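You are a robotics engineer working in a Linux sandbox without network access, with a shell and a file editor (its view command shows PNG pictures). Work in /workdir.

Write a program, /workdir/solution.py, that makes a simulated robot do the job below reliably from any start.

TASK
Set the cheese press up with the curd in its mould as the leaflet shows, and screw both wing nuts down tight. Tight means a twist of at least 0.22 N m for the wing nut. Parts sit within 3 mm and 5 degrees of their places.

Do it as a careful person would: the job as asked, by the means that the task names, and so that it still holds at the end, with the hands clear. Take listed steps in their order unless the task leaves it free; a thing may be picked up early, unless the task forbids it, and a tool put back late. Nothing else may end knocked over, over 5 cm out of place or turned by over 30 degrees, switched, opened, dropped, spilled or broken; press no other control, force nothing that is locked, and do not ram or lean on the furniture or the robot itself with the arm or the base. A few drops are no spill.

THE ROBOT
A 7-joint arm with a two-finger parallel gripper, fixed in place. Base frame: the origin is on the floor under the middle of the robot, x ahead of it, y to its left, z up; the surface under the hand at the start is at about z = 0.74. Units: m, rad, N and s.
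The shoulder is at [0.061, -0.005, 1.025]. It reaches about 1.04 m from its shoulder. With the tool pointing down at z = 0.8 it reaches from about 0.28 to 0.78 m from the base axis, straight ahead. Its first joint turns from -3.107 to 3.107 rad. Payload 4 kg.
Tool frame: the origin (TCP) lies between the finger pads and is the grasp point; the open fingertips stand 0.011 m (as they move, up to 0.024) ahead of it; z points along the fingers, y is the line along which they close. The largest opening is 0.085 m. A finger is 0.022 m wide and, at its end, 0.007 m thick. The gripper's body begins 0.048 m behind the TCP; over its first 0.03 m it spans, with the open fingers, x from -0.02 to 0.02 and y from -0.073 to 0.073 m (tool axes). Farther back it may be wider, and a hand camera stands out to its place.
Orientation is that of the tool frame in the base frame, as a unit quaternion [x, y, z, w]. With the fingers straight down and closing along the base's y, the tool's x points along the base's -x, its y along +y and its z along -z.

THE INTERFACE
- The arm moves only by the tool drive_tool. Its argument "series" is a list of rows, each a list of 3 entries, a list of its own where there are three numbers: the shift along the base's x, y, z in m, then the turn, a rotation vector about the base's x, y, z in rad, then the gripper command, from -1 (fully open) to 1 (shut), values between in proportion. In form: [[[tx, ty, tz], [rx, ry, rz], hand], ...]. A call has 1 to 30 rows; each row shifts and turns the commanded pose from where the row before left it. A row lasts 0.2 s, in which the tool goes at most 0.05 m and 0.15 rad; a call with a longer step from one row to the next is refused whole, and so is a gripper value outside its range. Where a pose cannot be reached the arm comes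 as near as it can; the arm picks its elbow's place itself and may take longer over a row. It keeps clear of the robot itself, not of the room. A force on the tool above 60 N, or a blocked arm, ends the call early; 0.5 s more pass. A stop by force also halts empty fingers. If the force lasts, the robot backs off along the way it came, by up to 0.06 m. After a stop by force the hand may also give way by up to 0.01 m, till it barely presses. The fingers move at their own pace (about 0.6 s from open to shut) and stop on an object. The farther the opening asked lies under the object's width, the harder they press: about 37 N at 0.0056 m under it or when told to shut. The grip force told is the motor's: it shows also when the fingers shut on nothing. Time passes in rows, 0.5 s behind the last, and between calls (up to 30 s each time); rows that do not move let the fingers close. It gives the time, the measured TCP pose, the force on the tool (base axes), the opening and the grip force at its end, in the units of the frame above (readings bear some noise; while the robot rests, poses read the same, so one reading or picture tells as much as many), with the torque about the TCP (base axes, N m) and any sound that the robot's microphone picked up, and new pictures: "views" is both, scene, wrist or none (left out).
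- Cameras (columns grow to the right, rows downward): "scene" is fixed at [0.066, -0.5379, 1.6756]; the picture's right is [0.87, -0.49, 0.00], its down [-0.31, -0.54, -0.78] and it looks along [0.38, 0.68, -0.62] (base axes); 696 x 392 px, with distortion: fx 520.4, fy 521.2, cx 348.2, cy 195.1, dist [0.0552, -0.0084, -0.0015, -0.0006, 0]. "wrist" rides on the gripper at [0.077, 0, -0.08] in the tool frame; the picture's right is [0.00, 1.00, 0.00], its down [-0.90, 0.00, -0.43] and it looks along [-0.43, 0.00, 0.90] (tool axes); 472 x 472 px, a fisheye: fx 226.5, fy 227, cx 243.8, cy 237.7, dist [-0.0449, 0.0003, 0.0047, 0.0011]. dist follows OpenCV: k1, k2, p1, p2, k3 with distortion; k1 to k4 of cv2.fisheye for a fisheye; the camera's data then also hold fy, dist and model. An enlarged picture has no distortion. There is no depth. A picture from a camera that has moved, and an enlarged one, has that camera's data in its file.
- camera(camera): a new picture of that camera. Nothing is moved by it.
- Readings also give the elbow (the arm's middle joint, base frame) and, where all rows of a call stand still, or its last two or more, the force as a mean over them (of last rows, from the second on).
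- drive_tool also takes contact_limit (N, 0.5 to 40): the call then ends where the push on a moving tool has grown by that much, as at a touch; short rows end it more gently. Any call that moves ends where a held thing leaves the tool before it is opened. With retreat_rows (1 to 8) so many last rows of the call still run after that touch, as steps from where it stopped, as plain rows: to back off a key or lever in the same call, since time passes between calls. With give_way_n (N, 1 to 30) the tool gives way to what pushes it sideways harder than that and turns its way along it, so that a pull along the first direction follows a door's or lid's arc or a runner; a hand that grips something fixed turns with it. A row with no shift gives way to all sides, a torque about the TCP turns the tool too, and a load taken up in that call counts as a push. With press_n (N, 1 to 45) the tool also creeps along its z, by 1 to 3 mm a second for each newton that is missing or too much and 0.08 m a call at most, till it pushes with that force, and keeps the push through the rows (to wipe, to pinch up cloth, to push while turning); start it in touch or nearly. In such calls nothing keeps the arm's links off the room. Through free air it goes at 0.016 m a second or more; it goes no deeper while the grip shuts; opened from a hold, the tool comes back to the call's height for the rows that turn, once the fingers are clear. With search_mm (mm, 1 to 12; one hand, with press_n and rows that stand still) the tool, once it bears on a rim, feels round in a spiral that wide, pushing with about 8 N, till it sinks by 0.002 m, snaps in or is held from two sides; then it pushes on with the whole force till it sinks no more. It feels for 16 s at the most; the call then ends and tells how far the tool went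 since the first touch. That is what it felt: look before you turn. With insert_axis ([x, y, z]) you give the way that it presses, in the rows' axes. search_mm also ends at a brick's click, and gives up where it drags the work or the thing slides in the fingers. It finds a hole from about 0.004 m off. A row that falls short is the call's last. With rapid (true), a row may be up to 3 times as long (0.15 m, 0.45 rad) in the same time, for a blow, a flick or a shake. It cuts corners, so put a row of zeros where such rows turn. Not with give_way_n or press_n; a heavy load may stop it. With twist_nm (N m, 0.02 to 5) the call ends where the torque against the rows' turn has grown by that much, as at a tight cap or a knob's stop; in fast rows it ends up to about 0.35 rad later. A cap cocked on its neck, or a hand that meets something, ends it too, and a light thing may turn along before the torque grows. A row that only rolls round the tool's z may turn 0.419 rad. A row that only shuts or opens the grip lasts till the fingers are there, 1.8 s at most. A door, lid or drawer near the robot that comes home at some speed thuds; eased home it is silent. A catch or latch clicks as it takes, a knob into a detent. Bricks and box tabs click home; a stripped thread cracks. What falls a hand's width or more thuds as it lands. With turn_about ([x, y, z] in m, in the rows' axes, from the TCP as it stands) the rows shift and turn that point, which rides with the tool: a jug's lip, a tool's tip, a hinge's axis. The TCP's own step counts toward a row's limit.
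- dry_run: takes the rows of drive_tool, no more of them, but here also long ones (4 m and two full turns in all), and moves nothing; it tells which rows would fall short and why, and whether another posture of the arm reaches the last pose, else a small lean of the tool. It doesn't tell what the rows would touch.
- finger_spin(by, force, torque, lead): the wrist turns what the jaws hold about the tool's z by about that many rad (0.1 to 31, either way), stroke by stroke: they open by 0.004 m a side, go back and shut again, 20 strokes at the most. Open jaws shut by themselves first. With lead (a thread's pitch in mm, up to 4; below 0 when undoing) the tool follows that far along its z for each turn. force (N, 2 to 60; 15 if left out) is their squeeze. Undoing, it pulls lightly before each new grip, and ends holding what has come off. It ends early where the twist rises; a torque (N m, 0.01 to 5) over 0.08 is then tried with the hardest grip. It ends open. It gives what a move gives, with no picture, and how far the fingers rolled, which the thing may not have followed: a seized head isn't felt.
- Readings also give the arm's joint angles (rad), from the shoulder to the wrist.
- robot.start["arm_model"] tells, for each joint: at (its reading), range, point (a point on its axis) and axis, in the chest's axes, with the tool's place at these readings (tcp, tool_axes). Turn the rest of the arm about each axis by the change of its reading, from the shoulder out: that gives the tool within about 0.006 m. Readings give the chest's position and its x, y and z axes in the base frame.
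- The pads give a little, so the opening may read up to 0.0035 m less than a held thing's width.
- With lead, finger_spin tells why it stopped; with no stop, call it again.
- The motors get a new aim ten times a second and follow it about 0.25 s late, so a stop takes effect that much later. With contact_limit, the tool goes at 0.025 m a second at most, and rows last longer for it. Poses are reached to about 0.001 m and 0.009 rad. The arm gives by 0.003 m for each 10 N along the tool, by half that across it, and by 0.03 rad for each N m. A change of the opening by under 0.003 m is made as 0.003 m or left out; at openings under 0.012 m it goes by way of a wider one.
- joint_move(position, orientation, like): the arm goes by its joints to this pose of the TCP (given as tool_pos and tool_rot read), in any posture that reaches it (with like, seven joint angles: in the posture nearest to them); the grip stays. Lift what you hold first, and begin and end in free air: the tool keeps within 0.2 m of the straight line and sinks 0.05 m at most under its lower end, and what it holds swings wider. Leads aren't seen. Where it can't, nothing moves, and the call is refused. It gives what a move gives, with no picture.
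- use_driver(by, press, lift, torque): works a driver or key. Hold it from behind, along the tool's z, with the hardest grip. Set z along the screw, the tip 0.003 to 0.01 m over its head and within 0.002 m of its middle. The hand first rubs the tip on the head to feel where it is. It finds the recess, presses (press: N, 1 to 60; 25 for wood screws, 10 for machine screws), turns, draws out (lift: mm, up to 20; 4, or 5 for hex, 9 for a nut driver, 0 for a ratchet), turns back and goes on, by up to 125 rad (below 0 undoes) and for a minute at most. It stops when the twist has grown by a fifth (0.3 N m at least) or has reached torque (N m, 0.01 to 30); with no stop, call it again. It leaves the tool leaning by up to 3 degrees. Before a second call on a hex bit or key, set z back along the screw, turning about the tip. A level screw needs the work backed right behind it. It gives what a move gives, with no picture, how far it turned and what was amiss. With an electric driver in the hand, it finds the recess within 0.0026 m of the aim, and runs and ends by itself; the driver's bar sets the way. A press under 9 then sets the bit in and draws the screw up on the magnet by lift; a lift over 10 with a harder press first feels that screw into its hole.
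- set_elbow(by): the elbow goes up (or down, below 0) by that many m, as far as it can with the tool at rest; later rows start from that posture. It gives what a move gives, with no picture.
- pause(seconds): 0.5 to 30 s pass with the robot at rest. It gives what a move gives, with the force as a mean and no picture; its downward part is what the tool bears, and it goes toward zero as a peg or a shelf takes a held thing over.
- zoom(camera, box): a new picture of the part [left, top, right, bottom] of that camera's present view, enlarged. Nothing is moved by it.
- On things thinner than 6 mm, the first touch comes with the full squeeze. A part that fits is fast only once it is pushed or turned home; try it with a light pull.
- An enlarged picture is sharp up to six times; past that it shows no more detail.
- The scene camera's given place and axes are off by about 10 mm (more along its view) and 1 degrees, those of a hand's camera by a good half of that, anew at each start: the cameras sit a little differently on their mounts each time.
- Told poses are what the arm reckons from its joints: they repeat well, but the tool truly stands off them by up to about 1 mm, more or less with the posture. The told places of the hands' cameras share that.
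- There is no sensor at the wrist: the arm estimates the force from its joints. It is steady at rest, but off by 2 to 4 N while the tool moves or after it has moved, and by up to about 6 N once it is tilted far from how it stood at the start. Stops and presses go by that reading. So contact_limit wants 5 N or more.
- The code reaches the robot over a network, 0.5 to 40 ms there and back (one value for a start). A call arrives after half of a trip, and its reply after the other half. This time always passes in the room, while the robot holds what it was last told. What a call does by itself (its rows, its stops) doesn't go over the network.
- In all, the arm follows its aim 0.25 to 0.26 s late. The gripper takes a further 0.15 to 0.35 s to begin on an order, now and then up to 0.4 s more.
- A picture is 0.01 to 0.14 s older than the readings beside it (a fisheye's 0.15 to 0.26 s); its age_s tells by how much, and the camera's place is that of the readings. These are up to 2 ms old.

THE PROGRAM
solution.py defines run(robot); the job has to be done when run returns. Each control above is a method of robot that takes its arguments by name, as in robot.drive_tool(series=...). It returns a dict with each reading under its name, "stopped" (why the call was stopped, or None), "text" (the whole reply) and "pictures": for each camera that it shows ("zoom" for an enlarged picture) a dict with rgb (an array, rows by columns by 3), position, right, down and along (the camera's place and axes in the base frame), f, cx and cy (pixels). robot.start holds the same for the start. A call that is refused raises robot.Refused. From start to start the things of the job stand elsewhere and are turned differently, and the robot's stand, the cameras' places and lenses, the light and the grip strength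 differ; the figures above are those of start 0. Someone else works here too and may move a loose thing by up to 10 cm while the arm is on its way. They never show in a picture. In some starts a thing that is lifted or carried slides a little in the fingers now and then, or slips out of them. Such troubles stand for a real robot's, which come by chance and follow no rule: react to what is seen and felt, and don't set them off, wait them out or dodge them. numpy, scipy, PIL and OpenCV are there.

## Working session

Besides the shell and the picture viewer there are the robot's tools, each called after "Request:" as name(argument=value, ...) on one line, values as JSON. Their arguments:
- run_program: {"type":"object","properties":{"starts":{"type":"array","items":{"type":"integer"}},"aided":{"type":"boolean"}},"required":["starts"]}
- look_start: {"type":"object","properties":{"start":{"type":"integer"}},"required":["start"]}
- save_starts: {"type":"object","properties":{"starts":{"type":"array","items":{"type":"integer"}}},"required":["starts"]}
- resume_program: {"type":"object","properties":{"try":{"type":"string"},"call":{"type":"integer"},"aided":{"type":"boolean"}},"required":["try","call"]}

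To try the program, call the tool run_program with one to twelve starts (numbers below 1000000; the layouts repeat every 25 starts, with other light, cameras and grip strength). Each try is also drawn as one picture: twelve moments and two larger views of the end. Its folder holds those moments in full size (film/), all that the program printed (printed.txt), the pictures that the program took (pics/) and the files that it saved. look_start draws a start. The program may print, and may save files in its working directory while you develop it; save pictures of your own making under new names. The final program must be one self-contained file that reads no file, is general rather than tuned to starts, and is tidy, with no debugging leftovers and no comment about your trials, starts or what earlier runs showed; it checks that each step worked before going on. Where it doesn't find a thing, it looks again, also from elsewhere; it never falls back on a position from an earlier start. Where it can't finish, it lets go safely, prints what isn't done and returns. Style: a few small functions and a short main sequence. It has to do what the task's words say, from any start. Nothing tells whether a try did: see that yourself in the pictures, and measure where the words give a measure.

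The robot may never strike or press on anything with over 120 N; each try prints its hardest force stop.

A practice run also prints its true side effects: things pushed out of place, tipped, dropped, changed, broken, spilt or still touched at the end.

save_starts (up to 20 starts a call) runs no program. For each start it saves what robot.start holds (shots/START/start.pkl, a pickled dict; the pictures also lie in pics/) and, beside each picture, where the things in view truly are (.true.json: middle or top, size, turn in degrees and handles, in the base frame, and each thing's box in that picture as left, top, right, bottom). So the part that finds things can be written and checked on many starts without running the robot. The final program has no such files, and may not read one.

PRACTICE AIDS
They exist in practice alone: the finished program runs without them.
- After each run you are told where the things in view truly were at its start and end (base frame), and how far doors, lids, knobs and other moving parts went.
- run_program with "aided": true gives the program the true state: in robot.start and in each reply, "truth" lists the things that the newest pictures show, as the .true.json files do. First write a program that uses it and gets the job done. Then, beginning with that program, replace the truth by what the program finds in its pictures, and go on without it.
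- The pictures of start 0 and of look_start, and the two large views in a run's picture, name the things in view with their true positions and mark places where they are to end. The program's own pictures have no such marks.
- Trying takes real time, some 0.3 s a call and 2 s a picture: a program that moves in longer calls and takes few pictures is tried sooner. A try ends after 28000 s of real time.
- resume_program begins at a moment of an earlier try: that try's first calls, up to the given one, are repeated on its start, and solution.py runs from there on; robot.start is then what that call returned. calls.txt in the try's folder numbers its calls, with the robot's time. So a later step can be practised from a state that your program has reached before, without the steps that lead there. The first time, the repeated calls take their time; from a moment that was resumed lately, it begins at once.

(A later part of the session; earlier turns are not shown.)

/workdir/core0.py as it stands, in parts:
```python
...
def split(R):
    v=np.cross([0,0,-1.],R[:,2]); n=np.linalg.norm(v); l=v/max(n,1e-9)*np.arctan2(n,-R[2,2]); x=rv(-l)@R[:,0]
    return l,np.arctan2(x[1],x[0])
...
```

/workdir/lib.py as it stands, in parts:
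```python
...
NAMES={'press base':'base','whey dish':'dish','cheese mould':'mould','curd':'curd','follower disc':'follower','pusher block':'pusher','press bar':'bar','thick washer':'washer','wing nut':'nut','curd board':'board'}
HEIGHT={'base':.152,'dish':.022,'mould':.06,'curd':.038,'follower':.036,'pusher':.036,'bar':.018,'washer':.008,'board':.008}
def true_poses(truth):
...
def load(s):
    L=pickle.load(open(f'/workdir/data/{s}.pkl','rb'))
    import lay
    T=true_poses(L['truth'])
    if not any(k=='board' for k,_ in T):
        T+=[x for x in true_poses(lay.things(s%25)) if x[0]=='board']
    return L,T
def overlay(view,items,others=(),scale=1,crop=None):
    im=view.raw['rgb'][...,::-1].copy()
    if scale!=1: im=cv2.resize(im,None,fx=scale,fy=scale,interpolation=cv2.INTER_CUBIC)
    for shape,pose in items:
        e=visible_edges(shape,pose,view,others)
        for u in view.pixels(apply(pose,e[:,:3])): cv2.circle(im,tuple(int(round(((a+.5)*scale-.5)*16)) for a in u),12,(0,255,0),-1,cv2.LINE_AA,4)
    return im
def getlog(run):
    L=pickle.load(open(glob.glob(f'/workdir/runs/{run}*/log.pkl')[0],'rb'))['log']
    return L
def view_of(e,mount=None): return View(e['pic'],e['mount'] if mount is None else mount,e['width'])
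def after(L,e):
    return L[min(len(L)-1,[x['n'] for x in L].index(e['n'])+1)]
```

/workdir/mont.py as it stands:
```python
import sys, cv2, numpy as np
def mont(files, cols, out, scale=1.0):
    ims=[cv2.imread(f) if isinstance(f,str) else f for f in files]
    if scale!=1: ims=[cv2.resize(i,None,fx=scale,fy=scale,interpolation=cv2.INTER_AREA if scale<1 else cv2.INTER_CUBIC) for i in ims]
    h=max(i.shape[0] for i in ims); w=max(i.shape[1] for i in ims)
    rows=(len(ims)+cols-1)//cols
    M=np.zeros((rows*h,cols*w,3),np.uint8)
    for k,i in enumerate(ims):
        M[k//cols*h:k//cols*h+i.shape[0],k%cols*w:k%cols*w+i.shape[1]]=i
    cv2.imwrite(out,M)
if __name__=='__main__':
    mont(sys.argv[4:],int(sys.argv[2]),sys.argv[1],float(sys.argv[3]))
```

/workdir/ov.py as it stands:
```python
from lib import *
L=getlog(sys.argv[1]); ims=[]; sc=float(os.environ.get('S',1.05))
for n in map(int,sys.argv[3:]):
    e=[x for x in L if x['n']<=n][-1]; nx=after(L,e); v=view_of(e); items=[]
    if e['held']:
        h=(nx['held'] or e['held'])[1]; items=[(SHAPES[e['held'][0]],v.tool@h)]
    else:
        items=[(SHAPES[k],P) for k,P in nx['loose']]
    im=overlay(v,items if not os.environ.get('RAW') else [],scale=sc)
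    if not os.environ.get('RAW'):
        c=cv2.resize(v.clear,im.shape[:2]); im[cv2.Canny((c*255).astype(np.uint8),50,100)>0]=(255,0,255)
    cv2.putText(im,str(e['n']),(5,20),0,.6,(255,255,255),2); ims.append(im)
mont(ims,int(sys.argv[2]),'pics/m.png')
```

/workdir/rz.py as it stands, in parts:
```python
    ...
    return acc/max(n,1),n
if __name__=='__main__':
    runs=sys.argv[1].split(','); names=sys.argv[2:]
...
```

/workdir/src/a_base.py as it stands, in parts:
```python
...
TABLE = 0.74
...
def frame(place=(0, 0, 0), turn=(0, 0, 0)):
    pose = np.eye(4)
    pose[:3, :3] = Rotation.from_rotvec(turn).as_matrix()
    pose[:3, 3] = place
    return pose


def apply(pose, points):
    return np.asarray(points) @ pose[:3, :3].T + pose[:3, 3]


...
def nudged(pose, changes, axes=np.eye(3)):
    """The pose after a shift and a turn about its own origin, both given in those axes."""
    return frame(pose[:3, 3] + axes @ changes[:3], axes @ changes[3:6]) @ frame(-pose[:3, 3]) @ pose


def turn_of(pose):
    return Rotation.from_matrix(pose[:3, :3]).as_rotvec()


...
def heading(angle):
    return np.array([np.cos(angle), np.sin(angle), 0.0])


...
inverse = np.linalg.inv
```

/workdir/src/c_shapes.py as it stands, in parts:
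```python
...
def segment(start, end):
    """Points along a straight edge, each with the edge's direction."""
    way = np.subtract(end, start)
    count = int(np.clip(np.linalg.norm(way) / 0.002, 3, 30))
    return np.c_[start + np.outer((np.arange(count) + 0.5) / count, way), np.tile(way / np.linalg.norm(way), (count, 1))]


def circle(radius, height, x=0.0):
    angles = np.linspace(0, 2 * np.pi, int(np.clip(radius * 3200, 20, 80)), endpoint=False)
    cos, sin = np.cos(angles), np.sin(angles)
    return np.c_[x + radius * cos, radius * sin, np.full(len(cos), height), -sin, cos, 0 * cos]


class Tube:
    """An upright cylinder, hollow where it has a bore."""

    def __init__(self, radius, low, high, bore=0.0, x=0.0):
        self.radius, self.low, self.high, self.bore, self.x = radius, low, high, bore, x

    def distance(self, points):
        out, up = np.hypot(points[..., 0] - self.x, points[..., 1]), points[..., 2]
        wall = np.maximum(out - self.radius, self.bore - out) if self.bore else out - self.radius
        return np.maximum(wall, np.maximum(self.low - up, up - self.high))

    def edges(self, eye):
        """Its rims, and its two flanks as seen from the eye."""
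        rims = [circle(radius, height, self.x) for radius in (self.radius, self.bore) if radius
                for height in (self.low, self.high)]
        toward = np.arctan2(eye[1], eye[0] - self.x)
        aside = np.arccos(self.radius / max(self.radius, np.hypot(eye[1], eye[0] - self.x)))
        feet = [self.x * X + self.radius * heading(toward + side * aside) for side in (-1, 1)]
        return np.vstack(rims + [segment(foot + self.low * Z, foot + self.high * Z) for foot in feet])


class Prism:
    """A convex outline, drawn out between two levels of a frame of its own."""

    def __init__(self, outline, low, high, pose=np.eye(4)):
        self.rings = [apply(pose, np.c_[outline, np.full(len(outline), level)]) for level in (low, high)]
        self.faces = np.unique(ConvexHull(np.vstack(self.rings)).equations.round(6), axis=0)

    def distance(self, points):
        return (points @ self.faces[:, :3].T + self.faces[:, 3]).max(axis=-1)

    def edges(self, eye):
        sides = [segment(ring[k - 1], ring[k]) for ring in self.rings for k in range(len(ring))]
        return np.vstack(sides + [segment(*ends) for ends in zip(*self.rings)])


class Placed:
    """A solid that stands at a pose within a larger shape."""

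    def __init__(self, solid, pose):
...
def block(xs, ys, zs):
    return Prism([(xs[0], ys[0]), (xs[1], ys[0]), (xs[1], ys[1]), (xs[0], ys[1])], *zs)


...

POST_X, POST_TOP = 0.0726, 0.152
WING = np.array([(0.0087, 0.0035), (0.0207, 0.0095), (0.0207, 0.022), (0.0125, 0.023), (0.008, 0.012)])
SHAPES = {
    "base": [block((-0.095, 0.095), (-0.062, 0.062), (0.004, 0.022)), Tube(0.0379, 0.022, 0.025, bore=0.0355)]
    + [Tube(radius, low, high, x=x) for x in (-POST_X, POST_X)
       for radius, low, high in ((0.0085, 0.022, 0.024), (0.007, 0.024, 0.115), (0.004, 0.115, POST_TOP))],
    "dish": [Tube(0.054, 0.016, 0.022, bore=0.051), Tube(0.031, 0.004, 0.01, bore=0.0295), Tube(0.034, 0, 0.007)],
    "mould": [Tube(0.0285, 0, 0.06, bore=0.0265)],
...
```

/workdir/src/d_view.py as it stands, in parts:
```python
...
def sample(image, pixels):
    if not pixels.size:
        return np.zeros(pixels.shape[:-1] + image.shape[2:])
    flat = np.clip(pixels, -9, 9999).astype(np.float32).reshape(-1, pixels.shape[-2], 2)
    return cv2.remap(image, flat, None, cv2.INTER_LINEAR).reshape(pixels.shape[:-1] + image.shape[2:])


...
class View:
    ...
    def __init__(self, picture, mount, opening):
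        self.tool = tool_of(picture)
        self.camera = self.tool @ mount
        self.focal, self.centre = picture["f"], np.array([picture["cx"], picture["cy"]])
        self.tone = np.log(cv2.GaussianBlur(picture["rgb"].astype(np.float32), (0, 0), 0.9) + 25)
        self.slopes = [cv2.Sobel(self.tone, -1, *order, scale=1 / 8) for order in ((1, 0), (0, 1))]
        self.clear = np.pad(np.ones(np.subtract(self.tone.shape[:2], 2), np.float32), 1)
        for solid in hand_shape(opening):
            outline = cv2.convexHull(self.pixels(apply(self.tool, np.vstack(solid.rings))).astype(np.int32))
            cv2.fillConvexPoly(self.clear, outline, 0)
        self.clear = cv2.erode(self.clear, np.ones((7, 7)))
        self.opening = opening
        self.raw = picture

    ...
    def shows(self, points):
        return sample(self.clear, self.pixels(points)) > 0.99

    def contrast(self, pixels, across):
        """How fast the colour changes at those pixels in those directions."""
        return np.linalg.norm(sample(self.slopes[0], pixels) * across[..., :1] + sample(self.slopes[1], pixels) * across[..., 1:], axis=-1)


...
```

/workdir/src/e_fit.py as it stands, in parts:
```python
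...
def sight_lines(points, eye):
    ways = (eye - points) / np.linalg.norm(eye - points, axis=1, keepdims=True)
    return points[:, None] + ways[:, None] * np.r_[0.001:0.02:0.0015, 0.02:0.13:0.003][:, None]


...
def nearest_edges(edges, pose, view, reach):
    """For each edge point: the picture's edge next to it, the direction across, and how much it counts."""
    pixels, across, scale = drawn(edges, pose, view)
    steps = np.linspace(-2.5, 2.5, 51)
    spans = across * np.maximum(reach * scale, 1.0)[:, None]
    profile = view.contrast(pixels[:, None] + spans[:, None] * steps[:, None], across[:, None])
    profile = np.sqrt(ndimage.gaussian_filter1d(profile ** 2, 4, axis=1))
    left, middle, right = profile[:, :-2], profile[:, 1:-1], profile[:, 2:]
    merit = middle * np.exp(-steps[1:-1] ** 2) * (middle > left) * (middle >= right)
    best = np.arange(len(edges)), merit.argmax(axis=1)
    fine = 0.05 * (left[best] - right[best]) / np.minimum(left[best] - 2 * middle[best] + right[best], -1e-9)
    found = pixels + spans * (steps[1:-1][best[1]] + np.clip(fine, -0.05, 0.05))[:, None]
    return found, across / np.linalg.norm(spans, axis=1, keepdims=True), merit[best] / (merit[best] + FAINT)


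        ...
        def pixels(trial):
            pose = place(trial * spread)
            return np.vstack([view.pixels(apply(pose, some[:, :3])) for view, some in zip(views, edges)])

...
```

View /workdir/pics/m.png

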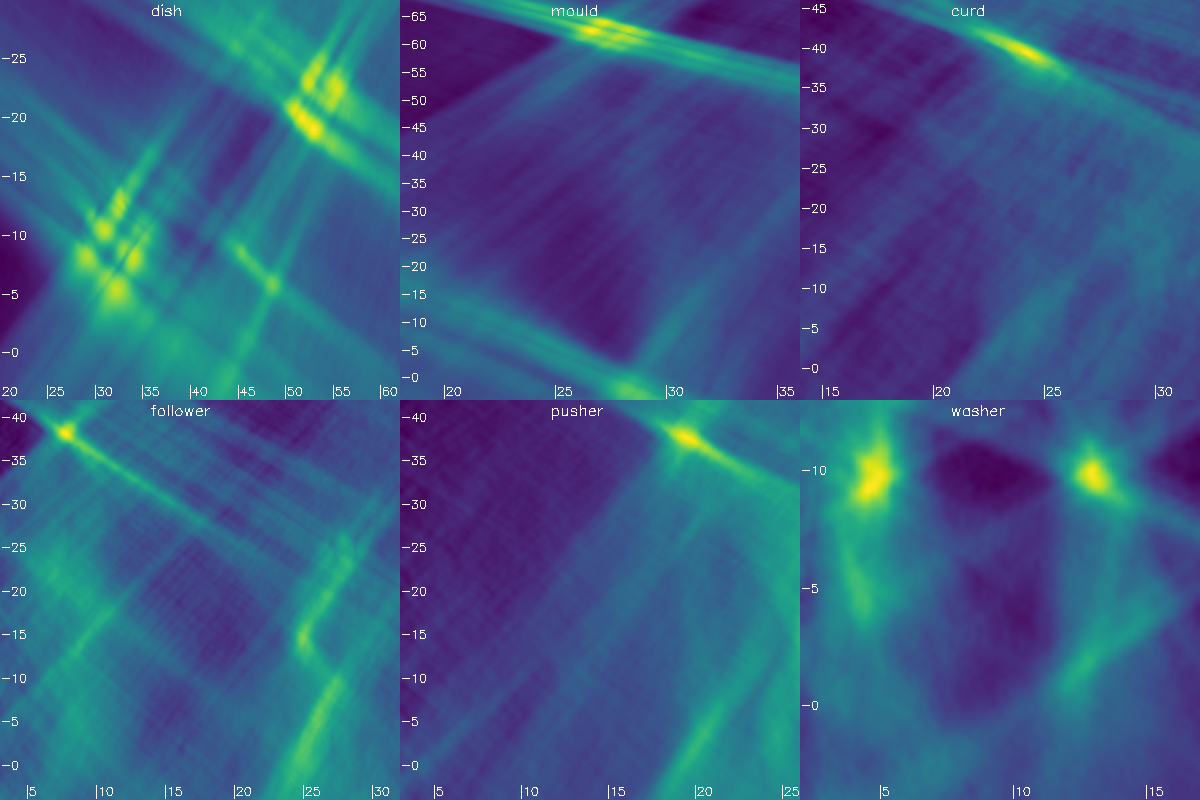

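```bash
cd /workdir; cat > t14.py <<'EOF'
from lib import *
L=getlog('016')
for t in L[-1]['truth']+L[3]['truth']: print(t['name'],np.round(t['centre'],4),t.get('size'),t['yaw'],t['tilt'])
print([ (e['n'],e['stack'][-1]) for e in L])
EOF
python3 t14.py | cut -c1-2500
```

```text
press base [0.54 0.27 0.82] [0.19, 0.124, 0.152] -95.0 0
whey dish [0.54 0.27 0.77] [0.108, 0.108, 0.022] 122.0 0
cheese mould [0.54 0.28 0.8 ] [0.057, 0.057, 0.06] 95.0 0
curd [0.54 0.27 0.79] [0.049, 0.049, 0.038] -95.0 0
follower disc [0.54 0.28 0.82] [0.051, 0.051, 0.036] 12.0 0
pusher block [0.54 0.28 0.84] [0.04, 0.04, 0.036] -65.0 0
press bar [0.54 0.27 0.86] [0.184, 0.03, 0.018] -95.0 0
thick washer [0.53 0.2  0.88] [0.025, 0.025, 0.008] -103.0 0
thick washer [0.54 0.35 0.9 ] [0.025, 0.025, 0.008] 100.0 1
wing nut [0.41 0.16 0.75] [0.042, 0.017, 0.023] -100.0 90
wing nut [0.54 0.03 0.75] [0.042, 0.017, 0.023] -133.0 90
curd board [0.38 0.45 0.74] [0.086, 0.086, 0.008] 90.0 0
cheese press leaflet [0.79 0.24 0.87] [0.42, 0.193, 0.265] -90.0 0
press base [0.54 0.27 0.82] [0.19, 0.124, 0.152] -95.0 0
whey dish [0.72 0.54 0.75] [0.108, 0.108, 0.022] 171.0 0
cheese mould [0.53 0.55 0.77] [0.057, 0.057, 0.06] 35.0 0
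curd [0.41 0.25 0.76] [0.049, 0.049, 0.038] -4.0 0
follower disc [0.6  0.12 0.76] [0.051, 0.051, 0.036] -12.0 0
pusher block [0.5  0.1  0.76] [0.04, 0.04, 0.036] -154.0 0
press bar [0.35 0.25 0.75] [0.184, 0.03, 0.018] 92.0 0
thick washer [0.65 0.2  0.74] [0.025, 0.025, 0.008] -173.0 0
thick washer [0.45 0.02 0.74] [0.025, 0.025, 0.008] 180.0 0
wing nut [0.41 0.16 0.75] [0.042, 0.017, 0.023] -100.0 90
wing nut [0.54 0.03 0.75] [0.042, 0.017, 0.023] -133.0 90
curd board [0.38 0.45 0.74] [0.086, 0.086, 0.008] 90.0 0
cheese press leaflet [0.79 0.24 0.87] [0.42, 0.193, 0.265] -90.0 0
[(3, 'survey'), (6, 'survey'), (9, 'survey'), (11, 'survey'), (14, 'survey'), (17, 'survey'), (19, 'survey'), (22, 'survey'), (25, 'survey'), (28, 'survey'), (31, 'survey'), (34, 'survey'), (37, 'survey'), (41, 'sight dish'), (45, 'sight dish'), (53, 'line_up dish'), (57, 'line_up dish'), (63, 'check_seat dish'), (66, 'check_seat dish'), (70, 'sight mould'), (74, 'sight mould'), (82, 'line_up mould'), (86, 'line_up mould'), (92, 'line_up mould'), (98, 'line_up mould'), (104, 'line_up mould'), (110, 'check_seat mould'), (113, 'check_seat mould'), (117, 'sight curd'), (121, 'sight curd'), (129, 'line_up curd'), (133, 'line_up curd'), (139, 'check_seat curd'), (142, 'check_seat curd'), (146, 'sight follower'), (150, 'sight follower'), (158, 'line_up follower'), (162, 'line_up follower'), (168, 'check_seat follower'), (171, 'check_seat follower'), (175, 'sight pusher'), (179, 'sight pusher'), (187, 'line_up pusher'), (191, 'line_up pusher'), (197, 'check_seat pusher'), (200, 'check_seat pusher'), (204, 'sight bar'), (208, 'sight bar'), (217, 'line_up bar'), (219, 'line_up bar'), (223, 'line_up bar'), (225, 'line_up bar'), (231, 'check_seat bar'), (234, 'check_seat bar'), (238, 'sight washer'), (242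, 'sight washer'), (250, 'line_up washer'), (254, 'line_up washer'), (260, 'check_seat washer'), (263, 'check_seat washer'), (267, 'sight washer'), (271, 'sight washer'), (279, 'line_up washer'), (283, 'line_up washer'), (289, 'line_up washer'), (295, 'line_up washer'), (301, 'line_up washer'), (307, 'line_up washer')]
```

```bash
cd /workdir; cat > t14.py <<'EOF'
from lib import *
L=getlog('016'); ims=[]
for e in L:
    if e['n'] in (28,31):
        v=view_of(e,L[-1]['mount']); P=[x for x in L if x['n']==41][0]['press'][0]
        ims.append(overlay(v,[(SHAPES['base'],P)],scale=1.6)); print(v.raw['rgb'].shape,v.focal)
mont(ims,2,'pics/m.png')
print(np.array(L[-1]['truth'][0]['centre'])*1e3,P[:3,3]*1e3)
EOF
python3 t14.py
```

```text
(472, 472, 3) 608.4
(472, 472, 3) 595.0
[538. 272. 816.] [537.94 273.22 740.73]
```

View /workdir/pics/m.png

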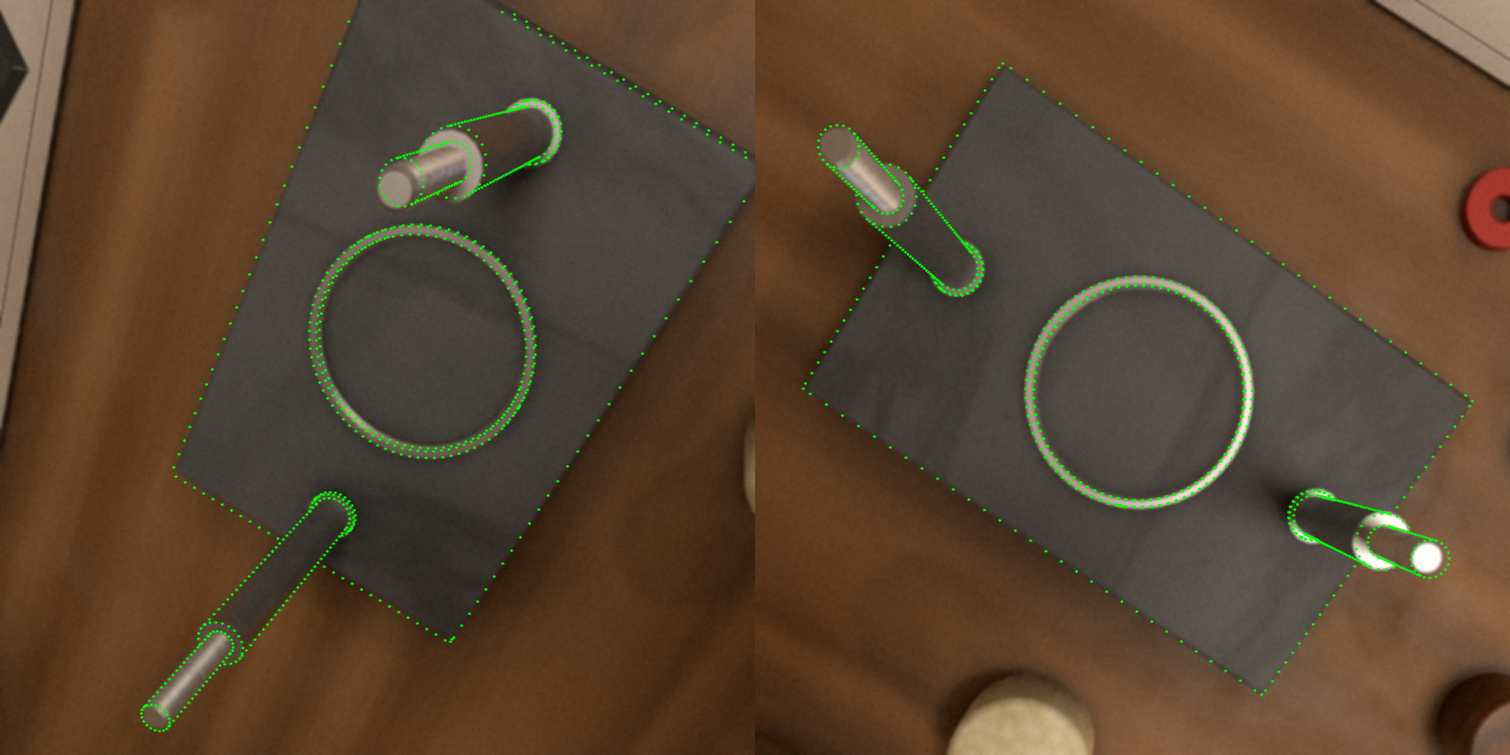

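```bash
cd /workdir; cat > dims.py <<'EOF'
"""offline: fit shape dimensions together with per-view pose nuisances"""
import lib
from lib import *
def _segment(start,end):
    way=np.subtract(end,start); count=16
    return np.c_[start+np.outer((np.arange(count)+.5)/count,way),np.tile(way/np.linalg.norm(way),(count,1))]
def _circle(radius,height,x=0.0):
    a=np.linspace(0,2*np.pi,56,endpoint=False); cos,sin=np.cos(a),np.sin(a)
    return np.c_[x+radius*cos,radius*sin,np.full(len(cos),height),-sin,cos,0*cos]
lib.segment=_segment; lib.circle=_circle
def fit_dims(build,p0,sp,groups,nuis,reaches=(.002,.0012,.0007,.0005,.0004),vn=None):
    """groups: list of [pose, views, others]; nuis: spread of each group's pose"""
    names=list(p0); p=np.array([p0[k] for k in names],float); s=np.array([sp.get(k,sp['*']) for k in names]); c=np.zeros(len(p))
    mk=lambda c: build(**dict(zip(names,p+c*s)))
    G=[np.zeros(6) for g in groups]
    def alledges(shape,pose,v): 
        eye=apply(inverse(pose),v.camera[:3,3]); return np.vstack([x.edges(eye) for x in shape])
    for reach in reaches:
      for it in range(3):
        shapes=[mk(c)]+[mk(c+.01*d) for d in np.eye(len(c))]
        H=np.eye(len(c)); b=-c.copy(); back=[]
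        for gi,(P0,views,others) in enumerate(groups):
            nu=np.array(nuis(gi) if callable(nuis) else nuis); pose=nudged(P0,G[gi]*nu); J=[];r=[];w=[]
            for v in views:
                E=alledges(shapes[0],pose,v); eye=apply(inverse(pose),v.camera[:3,3])
                ok=(distance(shapes[0],np.eye(4),sight_lines(E[:,:3],eye)).min(1)>-.0002)&v.shows(apply(pose,E[:,:3]))
                for o in others: ok&=distance(o.shape,o.pose,sight_lines(apply(pose,E[:,:3]),v.camera[:3,3])).min(1)>-.0002
                if ok.sum()<10: continue
                now=v.pixels(apply(pose,E[ok,:3])); f,ac,wt=nearest_edges(E[ok],pose,v,reach)
                d=[v.pixels(apply(pose,alledges(sh,pose,v)[ok,:3])) for sh in shapes[1:]]+[v.pixels(apply(nudged(P0,(G[gi]+.01*k)*nu),E[ok,:3])) for k in np.eye(6)]
                gap=((f-now)*ac).sum(1); J.append(((np.array(d)-now)/.01*ac).sum(2)); r.append(gap); w.append(wt/(1+(gap/.6)**2))
            if not J: back.append(None); continue
            J=np.hstack(J); r=np.hstack(r); w=np.hstack(w); A,B=J[:len(c)],J[len(c):]
            Hb=B*w@B.T+np.eye(6); bb=B@(w*r)-G[gi]; C=A*w@B.T; K=C@inverse(Hb)
            H+=A*w@A.T-K@C.T; b+=A@(w*r)-K@bb; back.append((Hb,bb,C))
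        dc=np.linalg.solve(H,b); c+=dc
        for gi,x in enumerate(back):
            if x: G[gi]+=np.linalg.solve(x[0],x[1]-x[2].T@dc)
    sd=np.sqrt(np.diag(inverse(H)))*s
    print('  '.join('%s %.2f±%.2f'%(k,a*1e3,e*1e3) for k,a,e in zip(names,p+c*s,sd)))
    return mk(c),[nudged(g[0],x*np.array(nuis(i) if callable(nuis) else nuis)) for i,(g,x) in enumerate(zip(groups,G))]
def base(px,ro,ri,rz,cr,cz,pr,sz,tr,tz,ch,lo):
    return [block((-0.095,0.095),(-0.062,0.062),(lo,0.022)),Tube(ro,.022,rz,bore=ri)]+[Tube(r,a,b,x=x) for x in(-px,px) for r,a,b in((cr,.022,cz),(pr,cz,sz),(tr,sz,tz),(ch,tz,.152))]
B0=dict(px=.0726,ro=.0379,ri=.0355,rz=.025,cr=.0085,cz=.024,pr=.007,sz=.114,tr=.004,tz=.151,ch=.003,lo=.004)
if __name__=='__main__':
    gs=[]
    for run in sys.argv[1:]:
        L=getlog(run); P=[x for x in L if x['stack'][-1].startswith('sight')][0]['press'][0]
        for e in L:
            if e['stack'][-1]=='survey' and e['pic']['f']>500: gs.append([P,[view_of(e,L[-1]['mount'])],[]])
    sh,Ps=fit_dims(base,B0,{'*':.001},gs,[.002,.002,.002,.004,.004,.01])
    for g,P in zip(gs,Ps): print((P-g[0])[:3,3]*1e3,np.degrees(turn_of(P@inverse(g[0]))))
    mont([overlay(g[1][0],[(sh,P)],scale=1.6) for g,P in list(zip(gs,Ps))[:2]],2,'pics/m.png')
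EOF
time python3 dims.py 016
```

```text
px 73.61±0.06  ro 38.87±0.04  ri 35.84±0.04  rz 22.00±0.14  cr 9.35±0.02  cz 23.18±0.14  pr 7.04±0.02  sz 113.45±0.09  tr 3.29±0.03  tz 151.82±0.08  ch 3.20±0.02  lo 3.44±0.73
[ 0.69  1.63 -2.37] [-0.53  0.2  -0.05]
[ 0.25 -0.05 -2.69] [-0.4  -0.03 -0.07]
[ 1.86 -0.45 -2.2 ] [-0.14  0.05 -0.02]
[ 2.21  0.26 -1.76] [-0.22  0.18  0.06]
real	0m2.371s
user	0m2.329s
sys	0m0.248s
```

```bash
cd /workdir; cat > dims.py <<'EOF'
"""offline: fit shape dimensions, mounts and poses together, with per-view nuisances"""
import lib
from lib import *
def _segment(start,end):
    way=np.subtract(end,start); count=20
    return np.c_[start+np.outer((np.arange(count)+.5)/count,way),np.tile(way/np.linalg.norm(way),(count,1))]
def _circle(radius,height,x=0.0):
    a=np.linspace(0,2*np.pi,56 if radius>.0105 else 20,endpoint=False); cos,sin=np.cos(a),np.sin(a)
    return np.c_[x+radius*cos,radius*sin,np.full(len(cos),height),-sin,cos,0*cos]
lib.segment=_segment; lib.circle=_circle
def alledges(shape,pose,v):
    eye=apply(inverse(pose),v.camera[:3,3]); return np.vstack([x.edges(eye) for x in shape])
class Fit:
    def __init__(s): s.val={}; s.spread={}; s.c={}; s.obs=[]
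    def var(s,key,value,spread):
        if key not in s.val: s.val[key]=np.array(value,float); s.spread[key]=np.broadcast_to(np.array(spread,float),s.val[key].shape); s.c[key]=0*s.val[key]
        return key
    def get(s,key,d=0): return s.val[key]+(s.c[key]+d)*s.spread[key]
    def add(s,build,dims,P0,pose,view,mount0,mount,jit,others=(),inhand=False): s.obs.append((build,dims,P0,pose,view,mount0,mount,jit,others,inhand))
    def state(s,o,key=None,d=0):
        build,dims,P0,pose,v,M0,mount,jit,others,inhand=o; g=lambda k:s.get(k,d if k==key else 0)
        tool=nudged(v.tool,g(jit)); v.camera=tool@nudged(M0,g(mount))
        P=nudged(P0,g(pose)); return build(*g(dims)),(tool@P if inhand else P)
    def solve(s,reaches=(.002,.0012,.0007,.0005,.0004),its=2):
        at={};n=0
        for k in s.val: at[k]=np.arange(n,n+len(s.val[k])); n+=len(s.val[k])
        for reach in reaches:
          oks={}
          for it in range(its):
            H=np.eye(n); b=-np.concatenate([s.c[k] for k in s.val])
            for oi,o in enumerate(s.obs):
                v=o[4]; shape,pose=s.state(o); E=alledges(shape,pose,v); eye=v.camera[:3,3]
                if oi not in oks:
                    lines=sight_lines(apply(pose,E[:,:3]),eye)
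                    ok=(distance(shape,pose,lines).min(1)>-.0002)&v.shows(apply(pose,E[:,:3]))
                    for sh,P in o[8]: ok[ok]&=distance(sh,P,lines[ok]).min(1)>.0003 if ok.any() else True
                    oks[oi]=ok
                ok=oks[oi]
                if ok.sum()<10 or len(ok)!=len(E): continue
                now=v.pixels(apply(pose,E[ok,:3])); f,ac,wt=nearest_edges(E[ok],pose,v,reach); J=[]; idx=[]
                for k in (o[1],o[3],o[6],o[7]):
                    for j,d in enumerate(np.eye(len(s.val[k]))):
                        if s.spread[k][j]<1e-7: continue
                        sh,P=s.state(o,k,.01*d); EE=alledges(sh,P,v) if k==o[1] else E
                        J.append(((v.pixels(apply(P,EE[ok,:3]))-now)/.01*ac).sum(1)); idx.append(at[k][j])
                gap=((f-now)*ac).sum(1); w=wt/(1+(gap/.6)**2); J=np.array(J)
                H[np.ix_(idx,idx)]+=J*w@J.T; b[idx]+=J@(w*gap)
            dc=np.linalg.solve(H,b)
            for k in s.val: s.c[k]=s.c[k]+dc[at[k]]
        sd=np.sqrt(np.diag(inverse(H))); s.sd={k:sd[at[k]]*s.spread[k] for k in s.val}
    def show(s,key,names=None):
        print(key,'  '.join('%s %.2f±%.2f'%(k,a*1e3,e*1e3) for k,a,e in zip(names or 'xyzabc',s.get(key),s.sd[key])))
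    def pic(s,i,scale=1.6):
        shape,pose=s.state(s.obs[i]); return overlay(s.obs[i][4],[(shape,pose)],scale=scale)
def base(hx,hy,px,ro,ri,rz,cr,cz,pr,sz,tr,tz,ch,lo):
    return [block((-hx,hx),(-hy,hy),(lo,0.022)),Tube(ro,.022,rz,bore=ri)]+[Tube(r,a,b,x=x) for x in(-px,px) for r,a,b in((cr,.022,cz),(pr,cz,sz),(tr,sz,tz),(ch,tz,.152))]
B0=dict(hx=.095,hy=.062,px=.0726,ro=.0379,ri=.0355,rz=.025,cr=.0085,cz=.024,pr=.007,sz=.114,tr=.004,tz=.151,ch=.003,lo=.004)
def solids(e,skip):
    out=[]
    for t in e['truth']:
        k=NAMES.get(t['name'])
        if k and k not in skip and k!='board':
            c=np.array(t['centre'])
            if k=='nut': out.append(([Tube(.023,-.015,.015)],frame(c)))
            elif k=='bar': out.append((SHAPES[k],frame(c-HEIGHT[k]/2*Z,np.radians(t['yaw'])*Z)))
            else: out.append(([Tube(t['size'][0]/2+.001,0,HEIGHT[k])],frame(c-HEIGHT[k]/2*Z)))
    return out
if __name__=='__main__':
    F=Fit(); F.var('base',list(B0.values()),.001)
    for run in sys.argv[1:]:
        L=getlog(run); P=[x for x in L if x['stack'][-1].startswith('sight')][0]['press'][0].copy(); P[2,3]=TABLE
        F.var(run+'m',np.zeros(6),[.003]*3+[.005]*3); F.var(run+'p',np.zeros(6),[.003,.003,.0005,0,0,.01])
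        for e in L:
            if e['pic'].get('model') or e['stack'][-1].startswith('sight'): continue
            F.add(base,'base',P,run+'p',view_of(e,L[-1]['mount']),L[-1]['mount'],run+'m',F.var((run,e['n']),np.zeros(6),[.0004]*3+[.0007]*3),solids(e,['base']))
    F.solve(); F.show('base',B0)
    for run in sys.argv[1:]: F.show(run+'m'); F.show(run+'p')
    print(np.array([F.get(o[7])[:3]*1e3 for o in F.obs]).T.round(1))
    mont([F.pic(i) for i in (5,6)],2,'pics/m.png')
EOF
time python3 dims.py 016
```

```text
base hx 94.74±0.06  hy 61.69±0.04  px 72.06±0.05  ro 38.18±0.03  ri 34.94±0.04  rz 24.98±0.13  cr 9.20±0.02  cz 26.46±0.14  pr 6.89±0.01  sz 115.35±0.10  tr 3.72±0.02  tz 152.08±0.08  ch 3.50±0.01  lo 2.33±0.45
016m x 0.13±0.10  y 1.10±0.08  z 0.51±0.30  a 1.85±0.22  b -0.22±0.22  c 3.62±0.60
016p x -0.01±0.07  y -0.08±0.08  z 1.08±0.26  a 0.00±0.00  b 0.00±0.00  c -2.99±0.61
[[ 0.1  0.2 -0.3 -0.2 -0.9 -0.  -0.3 -0.1  0.4  0.1  0.3  0.1 -0.2  0.3 -0.1  0.1 -0.1  0.1 -0.1 -0.   0.   0.   0.  -0.   0.   0.2  0.2 -0.2 -0.1 -0.1  0.2 -0.1  0.
   0.4  0.   0.2 -0.3  0.3  0.3  0.1 -0.1 -0.1 -0.1 -0.1 -0.1 -0.  -0.1 -0.1]
 [-0.4 -0.1 -0.4 -0.4 -0.3  0.1  0.1 -0.2 -0.4  0.   0.5  0.4 -0.1 -0.1  0.6  0.3  0.4  0.4  0.3 -0.   0.1 -0.1 -0.1 -0.3 -0.2 -0.3  0.1 -0.4 -0.1  0.1  0.1 -0.5  0.
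   0.1  0.   0.9 -0.  -0.1  0.   0.2  0.5  0.   0.1 -0.3  0.  -0.3  0.  -0.3]
 [-0.2 -0.   0.  -0.1 -0.1  0.4 -0.3 -0.2  0.1 -0.1  0.1  0.2  0.3 -0.1  0.1  0.1  0.2  0.3 -0.  -0.3  0.1  0.3  0.2  0.1 -0.1  0.1  0.1 -0.2  0.1 -0.1 -0.2 -0.2  0.
  -0.2  0.  -0.   0.4  0.  -0.  -0.2 -0.   0.   0.1 -0.4  0.  -0.5 -0.  -0.5]]
real	0m14.540s
user	0m14.170s
sys	0m0.676s
```

```bash
cd /workdir; python3 - <<'EOF'
import re
s=open('src/d_view.py').read()
s=s.replace('''        self.tone = np.log(cv2.GaussianBlur(picture["rgb"].astype(np.float32), (0, 0), 0.9) + 25)
        self.slopes = [cv2.Sobel(self.tone, -1, *order, scale=1 / 8) for order in ((1, 0), (0, 1))]
''','''        colour = cv2.GaussianBlur(picture["rgb"].astype(np.float32), (0, 0), 0.9) + 25
        self.tone, self.level = np.log(colour), cv2.GaussianBlur(colour, (0, 0), 3)
        self.slopes = [cv2.Sobel(colour, -1, *order, scale=1 / 8) for order in ((1, 0), (0, 1))]
''')
s=s.replace('''    def contrast(self, pixels, across):
        """How fast the colour changes at those pixels in those directions."""
        return np.linalg.norm(sample(self.slopes[0], pixels) * across[..., :1] + sample(self.slopes[1], pixels) * across[..., 1:], axis=-1)
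''','''    def contrast(self, pixels, across, offsets=0):
        """How fast the colour changes in those directions, at or beside those pixels."""
        slope = sum(sample(self.slopes[k], pixels + offsets) * across[..., k:k + 1] for k in (0, 1))
        return np.linalg.norm(slope / (sample(self.level, pixels) + 1e-6), axis=-1)
''')
open('src/d_view.py','w').write(s)
s=open('src/e_fit.py').read()
s=s.replace("view.contrast(pixels[:, None] + spans[:, None] * steps[:, None], across[:, None])","view.contrast(pixels[:, None], across[:, None], spans[:, None] * steps[:, None])")
open('src/e_fit.py','w').write(s)
s=open('dims.py').read()
s=s.replace("px=.0726,ro=.0379,ri=.0355,rz=.025,cr=.0085,cz=.024,pr=.007,sz=.114","px=.072,ro=.038,ri=.035,rz=.025,cr=.009,cz=.026,pr=.007,sz=.115").replace("[.003,.003,.0005,0,0,.01]","[.003,.003,.0002,0,0,.01]")
open('dims.py','w').write(s)
EOF
time python3 dims.py 016 | head -3
```

```text
base hx 94.72±0.06  hy 61.68±0.04  px 72.06±0.05  ro 38.01±0.03  ri 35.17±0.04  rz 25.12±0.13  cr 9.06±0.02  cz 26.49±0.14  pr 6.91±0.01  sz 115.33±0.09  tr 3.71±0.02  tz 152.11±0.08  ch 3.37±0.01  lo 2.53±0.46
016m x 0.16±0.10  y 1.04±0.08  z 1.20±0.23  a 1.80±0.22  b -0.20±0.22  c 3.40±0.60
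016p x 0.11±0.07  y 0.02±0.08  z 0.42±0.17  a 0.00±0.00  b 0.00±0.00  c -2.86±0.61
real	0m13.874s
user	0m13.395s
sys	0m0.788s
```

View /workdir/pics/m.png

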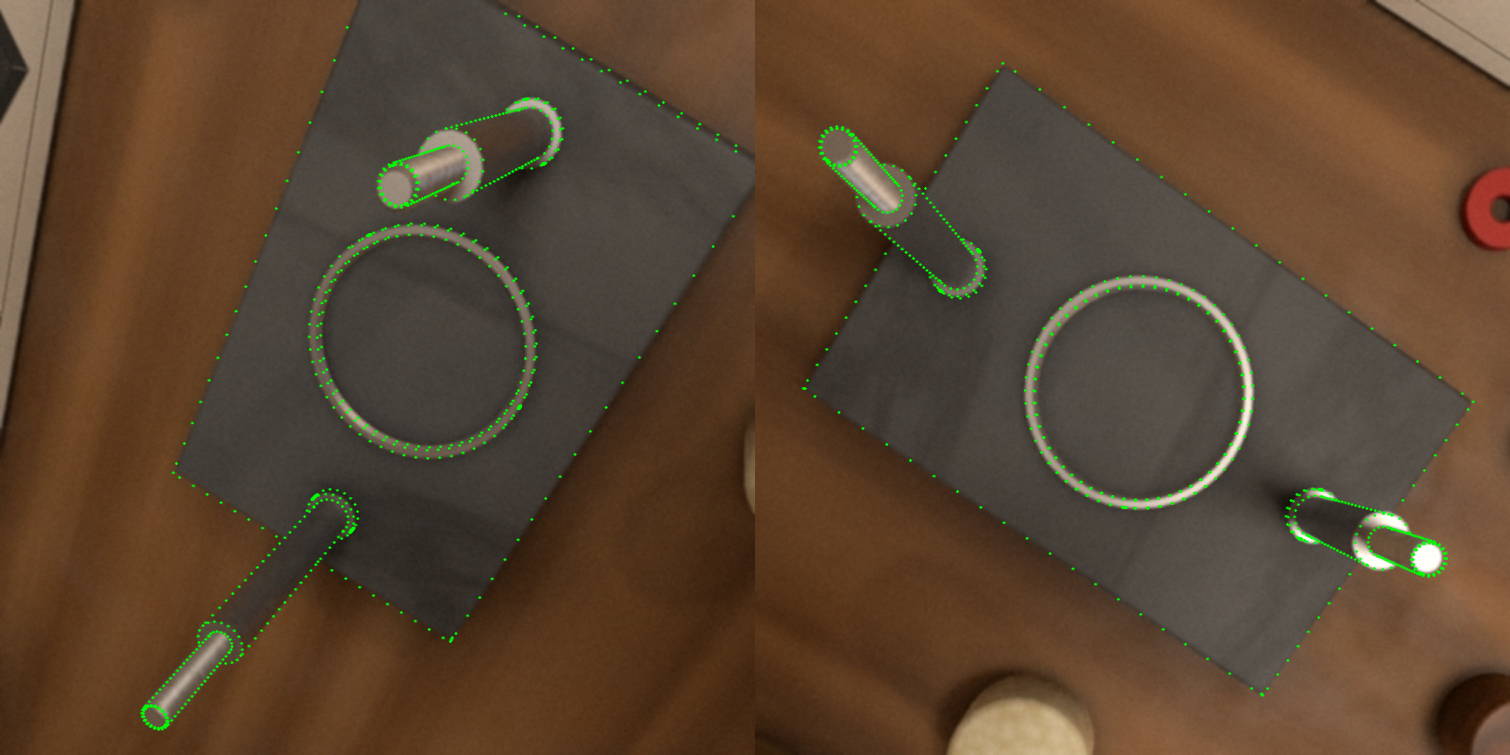

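```bash
cd /workdir; python3 - <<'EOF'
s=open('src/c_shapes.py').read()
s=s.replace("POST_X, POST_TOP = 0.0726, 0.152","POST_X, POST_TOP = 0.072, 0.152")
s=s.replace("block((-0.095, 0.095), (-0.062, 0.062), (0.004, 0.022)), Tube(0.0379, 0.022, 0.025, bore=0.0355)","block((-0.0947, 0.0947), (-0.0617, 0.0617), (0.003, 0.022)), Tube(0.038, 0.022, 0.025, bore=0.0351)")
s=s.replace("((0.0085, 0.022, 0.024), (0.007, 0.024, 0.115), (0.004, 0.115, POST_TOP))","((0.009, 0.022, 0.026), (0.0069, 0.026, 0.115), (0.0036, 0.115, POST_TOP))")
open('src/c_shapes.py','w').write(s)
EOF
RAW=1 python3 ov.py 016_start28 3 45 57 63 74 86 110
```

```text
(no output)
```

View /workdir/pics/m.png

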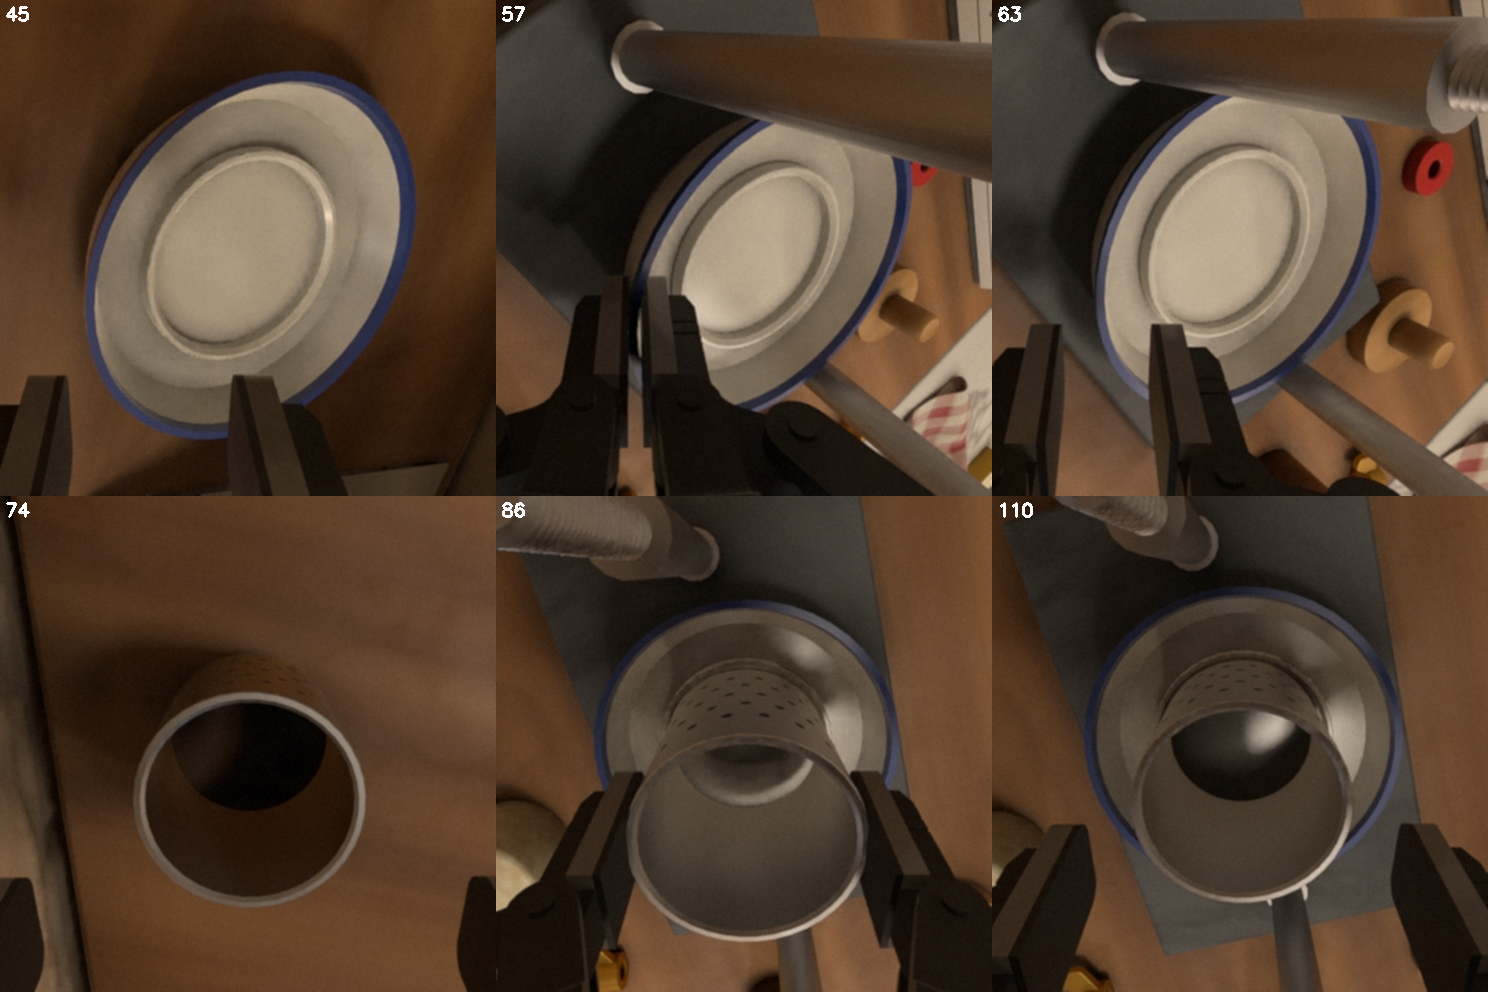

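```bash
cd /workdir; python3 - <<'EOF'
s=open('src/c_shapes.py').read()
a=s.index("class Tube:"); b=s.index("class Prism:")
s=s[:a]+'''class Tube:
    """An upright cylinder, hollow where it has a bore, and wider at the top by its flare."""

    def __init__(self, radius, low, high, bore=0.0, x=0.0, flare=0.0):
        self.radius, self.low, self.high, self.bore, self.x, self.flare = radius, low, high, bore, x, flare

    def distance(self, points):
        up = points[..., 2]
        out = np.hypot(points[..., 0] - self.x, points[..., 1]) - self.flare * (up - self.low) / (self.high - self.low)
        wall = np.maximum(out - self.radius, self.bore - out) if self.bore else out - self.radius
        return np.maximum(wall, np.maximum(self.low - up, up - self.high))

    def edges(self, eye):
        """Its rims, and its two flanks as seen from the eye."""
        rims = [circle(radius + more, height, self.x) for radius in (self.radius, self.bore) if radius
                for height, more in ((self.low, 0), (self.high, self.flare))]
        toward = np.arctan2(eye[1], eye[0] - self.x)
        aside = np.arccos(self.radius / max(self.radius, np.hypot(eye[1], eye[0] - self.x)))
        feet = [self.x * X + self.radius * heading(toward + side * aside) for side in (-1, 1) if not self.flare]
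        return np.vstack(rims + [segment(foot + self.low * Z, foot + self.high * Z) for foot in feet])


class Hoop:
    """A level ring of round section: a rolled rim."""

    def __init__(self, radius, height, section):
        self.radius, self.height, self.section = radius, height, section

    def distance(self, points):
        return np.hypot(np.hypot(points[..., 0], points[..., 1]) - self.radius, points[..., 2] - self.height) - self.section

    def edges(self, eye):
        core = circle(self.radius, self.height)
        aside = np.cross(core[:, 3:], eye - core[:, :3])
        aside = np.c_[self.section * aside / np.linalg.norm(aside, axis=1, keepdims=True), 0 * aside]
        return np.vstack([core - aside, core + aside])


'''+s[b:]
open('src/c_shapes.py','w').write(s)
EOF
cat > dims2.py <<'EOF'
from dims import *
MODELS=dict(
 dish=(lambda R,h,t,r,g,u,fr,fz,wo,wz:[Hoop(R,h,t),Hoop(r,g,u),Tube(wo,wz,h,flare=R-wo,bore=fr-(fz-wz)*(R-wo)/(h-wz)),Tube(fr+.0005,wz+.0005,fz)],dict(R=.0522,h=.0200,t=.0018,r=.0315,g=.008,u=.0015,fr=.045,fz=.007,wo=.047,wz=.004)),
 mould=(lambda R,h,t,ro,ri,lo,fl:[Hoop(R,h,t),Tube(ro,lo,h,bore=ri),Tube(ri+.0005,lo+.0002,fl)],dict(R=.0274,h=.0595,t=.001,ro=.028,ri=.0265,lo=0,fl=.001)),
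 curd=(lambda r,lo,h:[Tube(r,lo,h)],dict(r=.0243,lo=0,h=.038)),
 follower=(lambda r,lo,h,s,top,fl:[Tube(r,lo,h),Tube(s,h,top-.001),Tube(fl,top-.001,top)],dict(r=.0252,lo=0,h=.012,s=.0085,top=.036,fl=.0077)),
 pusher=(lambda r,lo,h:[Tube(r,lo,h)],dict(r=.0197,lo=0,h=.036)),
 washer=(lambda r,lo,h,b:[Tube(r,lo,h,bore=b)],dict(r=.0127,lo=0,h=.008,b=.0046)),
 bar=(lambda hx,hy,lo,h,b,px:[block((-hx,hx),(-hy,hy),(lo,h))]+[Tube(b,lo,h,x=x) for x in(-px,px)],dict(hx=.092,hy=.015,lo=0,h=.018,b=.00465,px=.072)),
 nut=(lambda r,h,b,x0,z0,x1,z1,x2,z2,x3,z3,x4,z4,t:[Tube(r,0,h,bore=b)]+[Prism(np.array([(x0,z0),(x1,z1),(x2,z2),(x3,z3),(x4,z4)])*(side,1),-t,t,frame(turn=np.pi/2*X)) for side in(-1,1)],
      dict(r=.00875,h=.012,b=.004,x0=.0087,z0=.0035,x1=.0207,z1=.0095,x2=.0207,z2=.022,x3=.0125,z3=.023,x4=.008,z4=.012,t=.002)))
def mounts(runs):
    f='data/mounts.pkl'; M=pickle.load(open(f,'rb')) if os.path.exists(f) else {}
    for run in runs:
        if run in M: continue
        F=Fit(); F.var('none',[0],0); L=getlog(run); P=[x for x in L if x['stack'][-1].startswith('sight')][0]['press'][0].copy(); P[2,3]=TABLE
        F.var('m',np.zeros(6),[.003]*3+[.005]*3); F.var('p',np.zeros(6),[.003,.003,.0002,0,0,.01])
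        for e in L:
            if e['pic'].get('model') or e['stack'][-1].startswith('sight') or 'nut' in ' '.join(e['stack']): continue
            F.add(lambda _:SHAPES['base'],'none',P,'p',view_of(e,L[-1]['mount']),L[-1]['mount'],'m',F.var(e['n'],np.zeros(6),[.0004]*3+[.0007]*3),solids(e,['base']))
        F.solve(); print(run,end=' '); F.show('m'); M[run]=nudged(L[-1]['mount'],F.get('m'))
    pickle.dump(M,open(f,'wb')); return M
if __name__=='__main__':
  runs=sys.argv[1].split(','); M=mounts(runs); ims=[]
  for name in sys.argv[2:]:
    build,D=MODELS[name]; F=Fit(); F.var(name,list(D.values()),.0006); F.var('m',np.zeros(6),0)
    for run in runs:
        L=getlog(run); key=None
        for e in L:
            st=e['stack'][-1].split()
            if st[-1]!=name or st[0] not in('sight','check_seat'): continue
            nx=after(L,e); v=view_of(e,M[run])
            T=[(k,P,t) for (k,P),t in zip(true_poses(e['truth']),[t for t in e['truth'] if t['name'] in NAMES]) if k==name and (t['tilt']<2 or k=='nut')]
            if not T: continue
            k,P,t=min(T,key=lambda x:np.linalg.norm(v.pixels(x[1][:3,3][None])-236))
            if name=='nut':
                if st[0]!='sight': continue
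                P=min((p for k,p in nx['loose'] if k=='nut'),key=lambda p:np.linalg.norm(p[:3,3]-P[:3,3]))
            oth=solids(e,[name])
            oth=[x for x in oth if x[0][0].radius<.09]  if False else oth
            if st[0]=='check_seat': oth=[(SHAPES[k],Q) for k,Q in true_poses(e['truth']) if k not in(name,'nut')]
            else: oth=[]
            key=F.var((run,st[0],tuple(np.round(t['centre'],2))),np.zeros(6),[.001,.001,.0002,0,0,.02*(name in('bar','nut'))])
            F.add(build,name,P,key,v,M[run],'m',F.var((run,e['n']),np.zeros(6),[.0004]*3+[.0007]*3),oth)
    F.solve((.0015,.001,.0007,.0005,.0004)); print(len(F.obs),end=' '); F.show(name,D)
    ims+=[F.pic(i,1.05) for i in map(int,os.environ.get('I','1').split())]
  mont(ims,3,'pics/m.png')
EOF
time python3 dims2.py 016 dish mould curd follower pusher washer
```

```text
016 m x -0.29±0.09  y 1.04±0.09  z 1.46±0.19  a 1.72±0.24  b -0.12±0.24  c 3.56±0.66
4 dish R 53.13±0.09  h 20.01±0.27  t 1.68±0.04  r 31.55±0.06  g 7.43±0.28  u 1.68±0.04  fr 45.50±0.10  fz 7.50±0.30  wo 45.81±0.27  wz 4.18±0.43
4 mould R 27.83±0.05  h 61.71±0.29  t 0.80±0.02  ro 28.66±0.05  ri 26.84±0.06  lo -0.71±0.37  fl -0.59±0.37
4 curd r 24.38±0.07  lo 0.54±0.50  h 37.61±0.42
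4 follower r 25.04±0.06  lo -0.25±0.45  h 11.91±0.36  s 8.95±0.04  top 36.68±0.33  fl 7.54±0.03
4 pusher r 19.68±0.06  lo -0.11±0.46  h 36.25±0.38
6 washer r 12.93±0.03  lo 0.24±0.40  h 8.01±0.38  b 4.64±0.05
real	0m7.157s
user	0m6.673s
sys	0m0.792s
```

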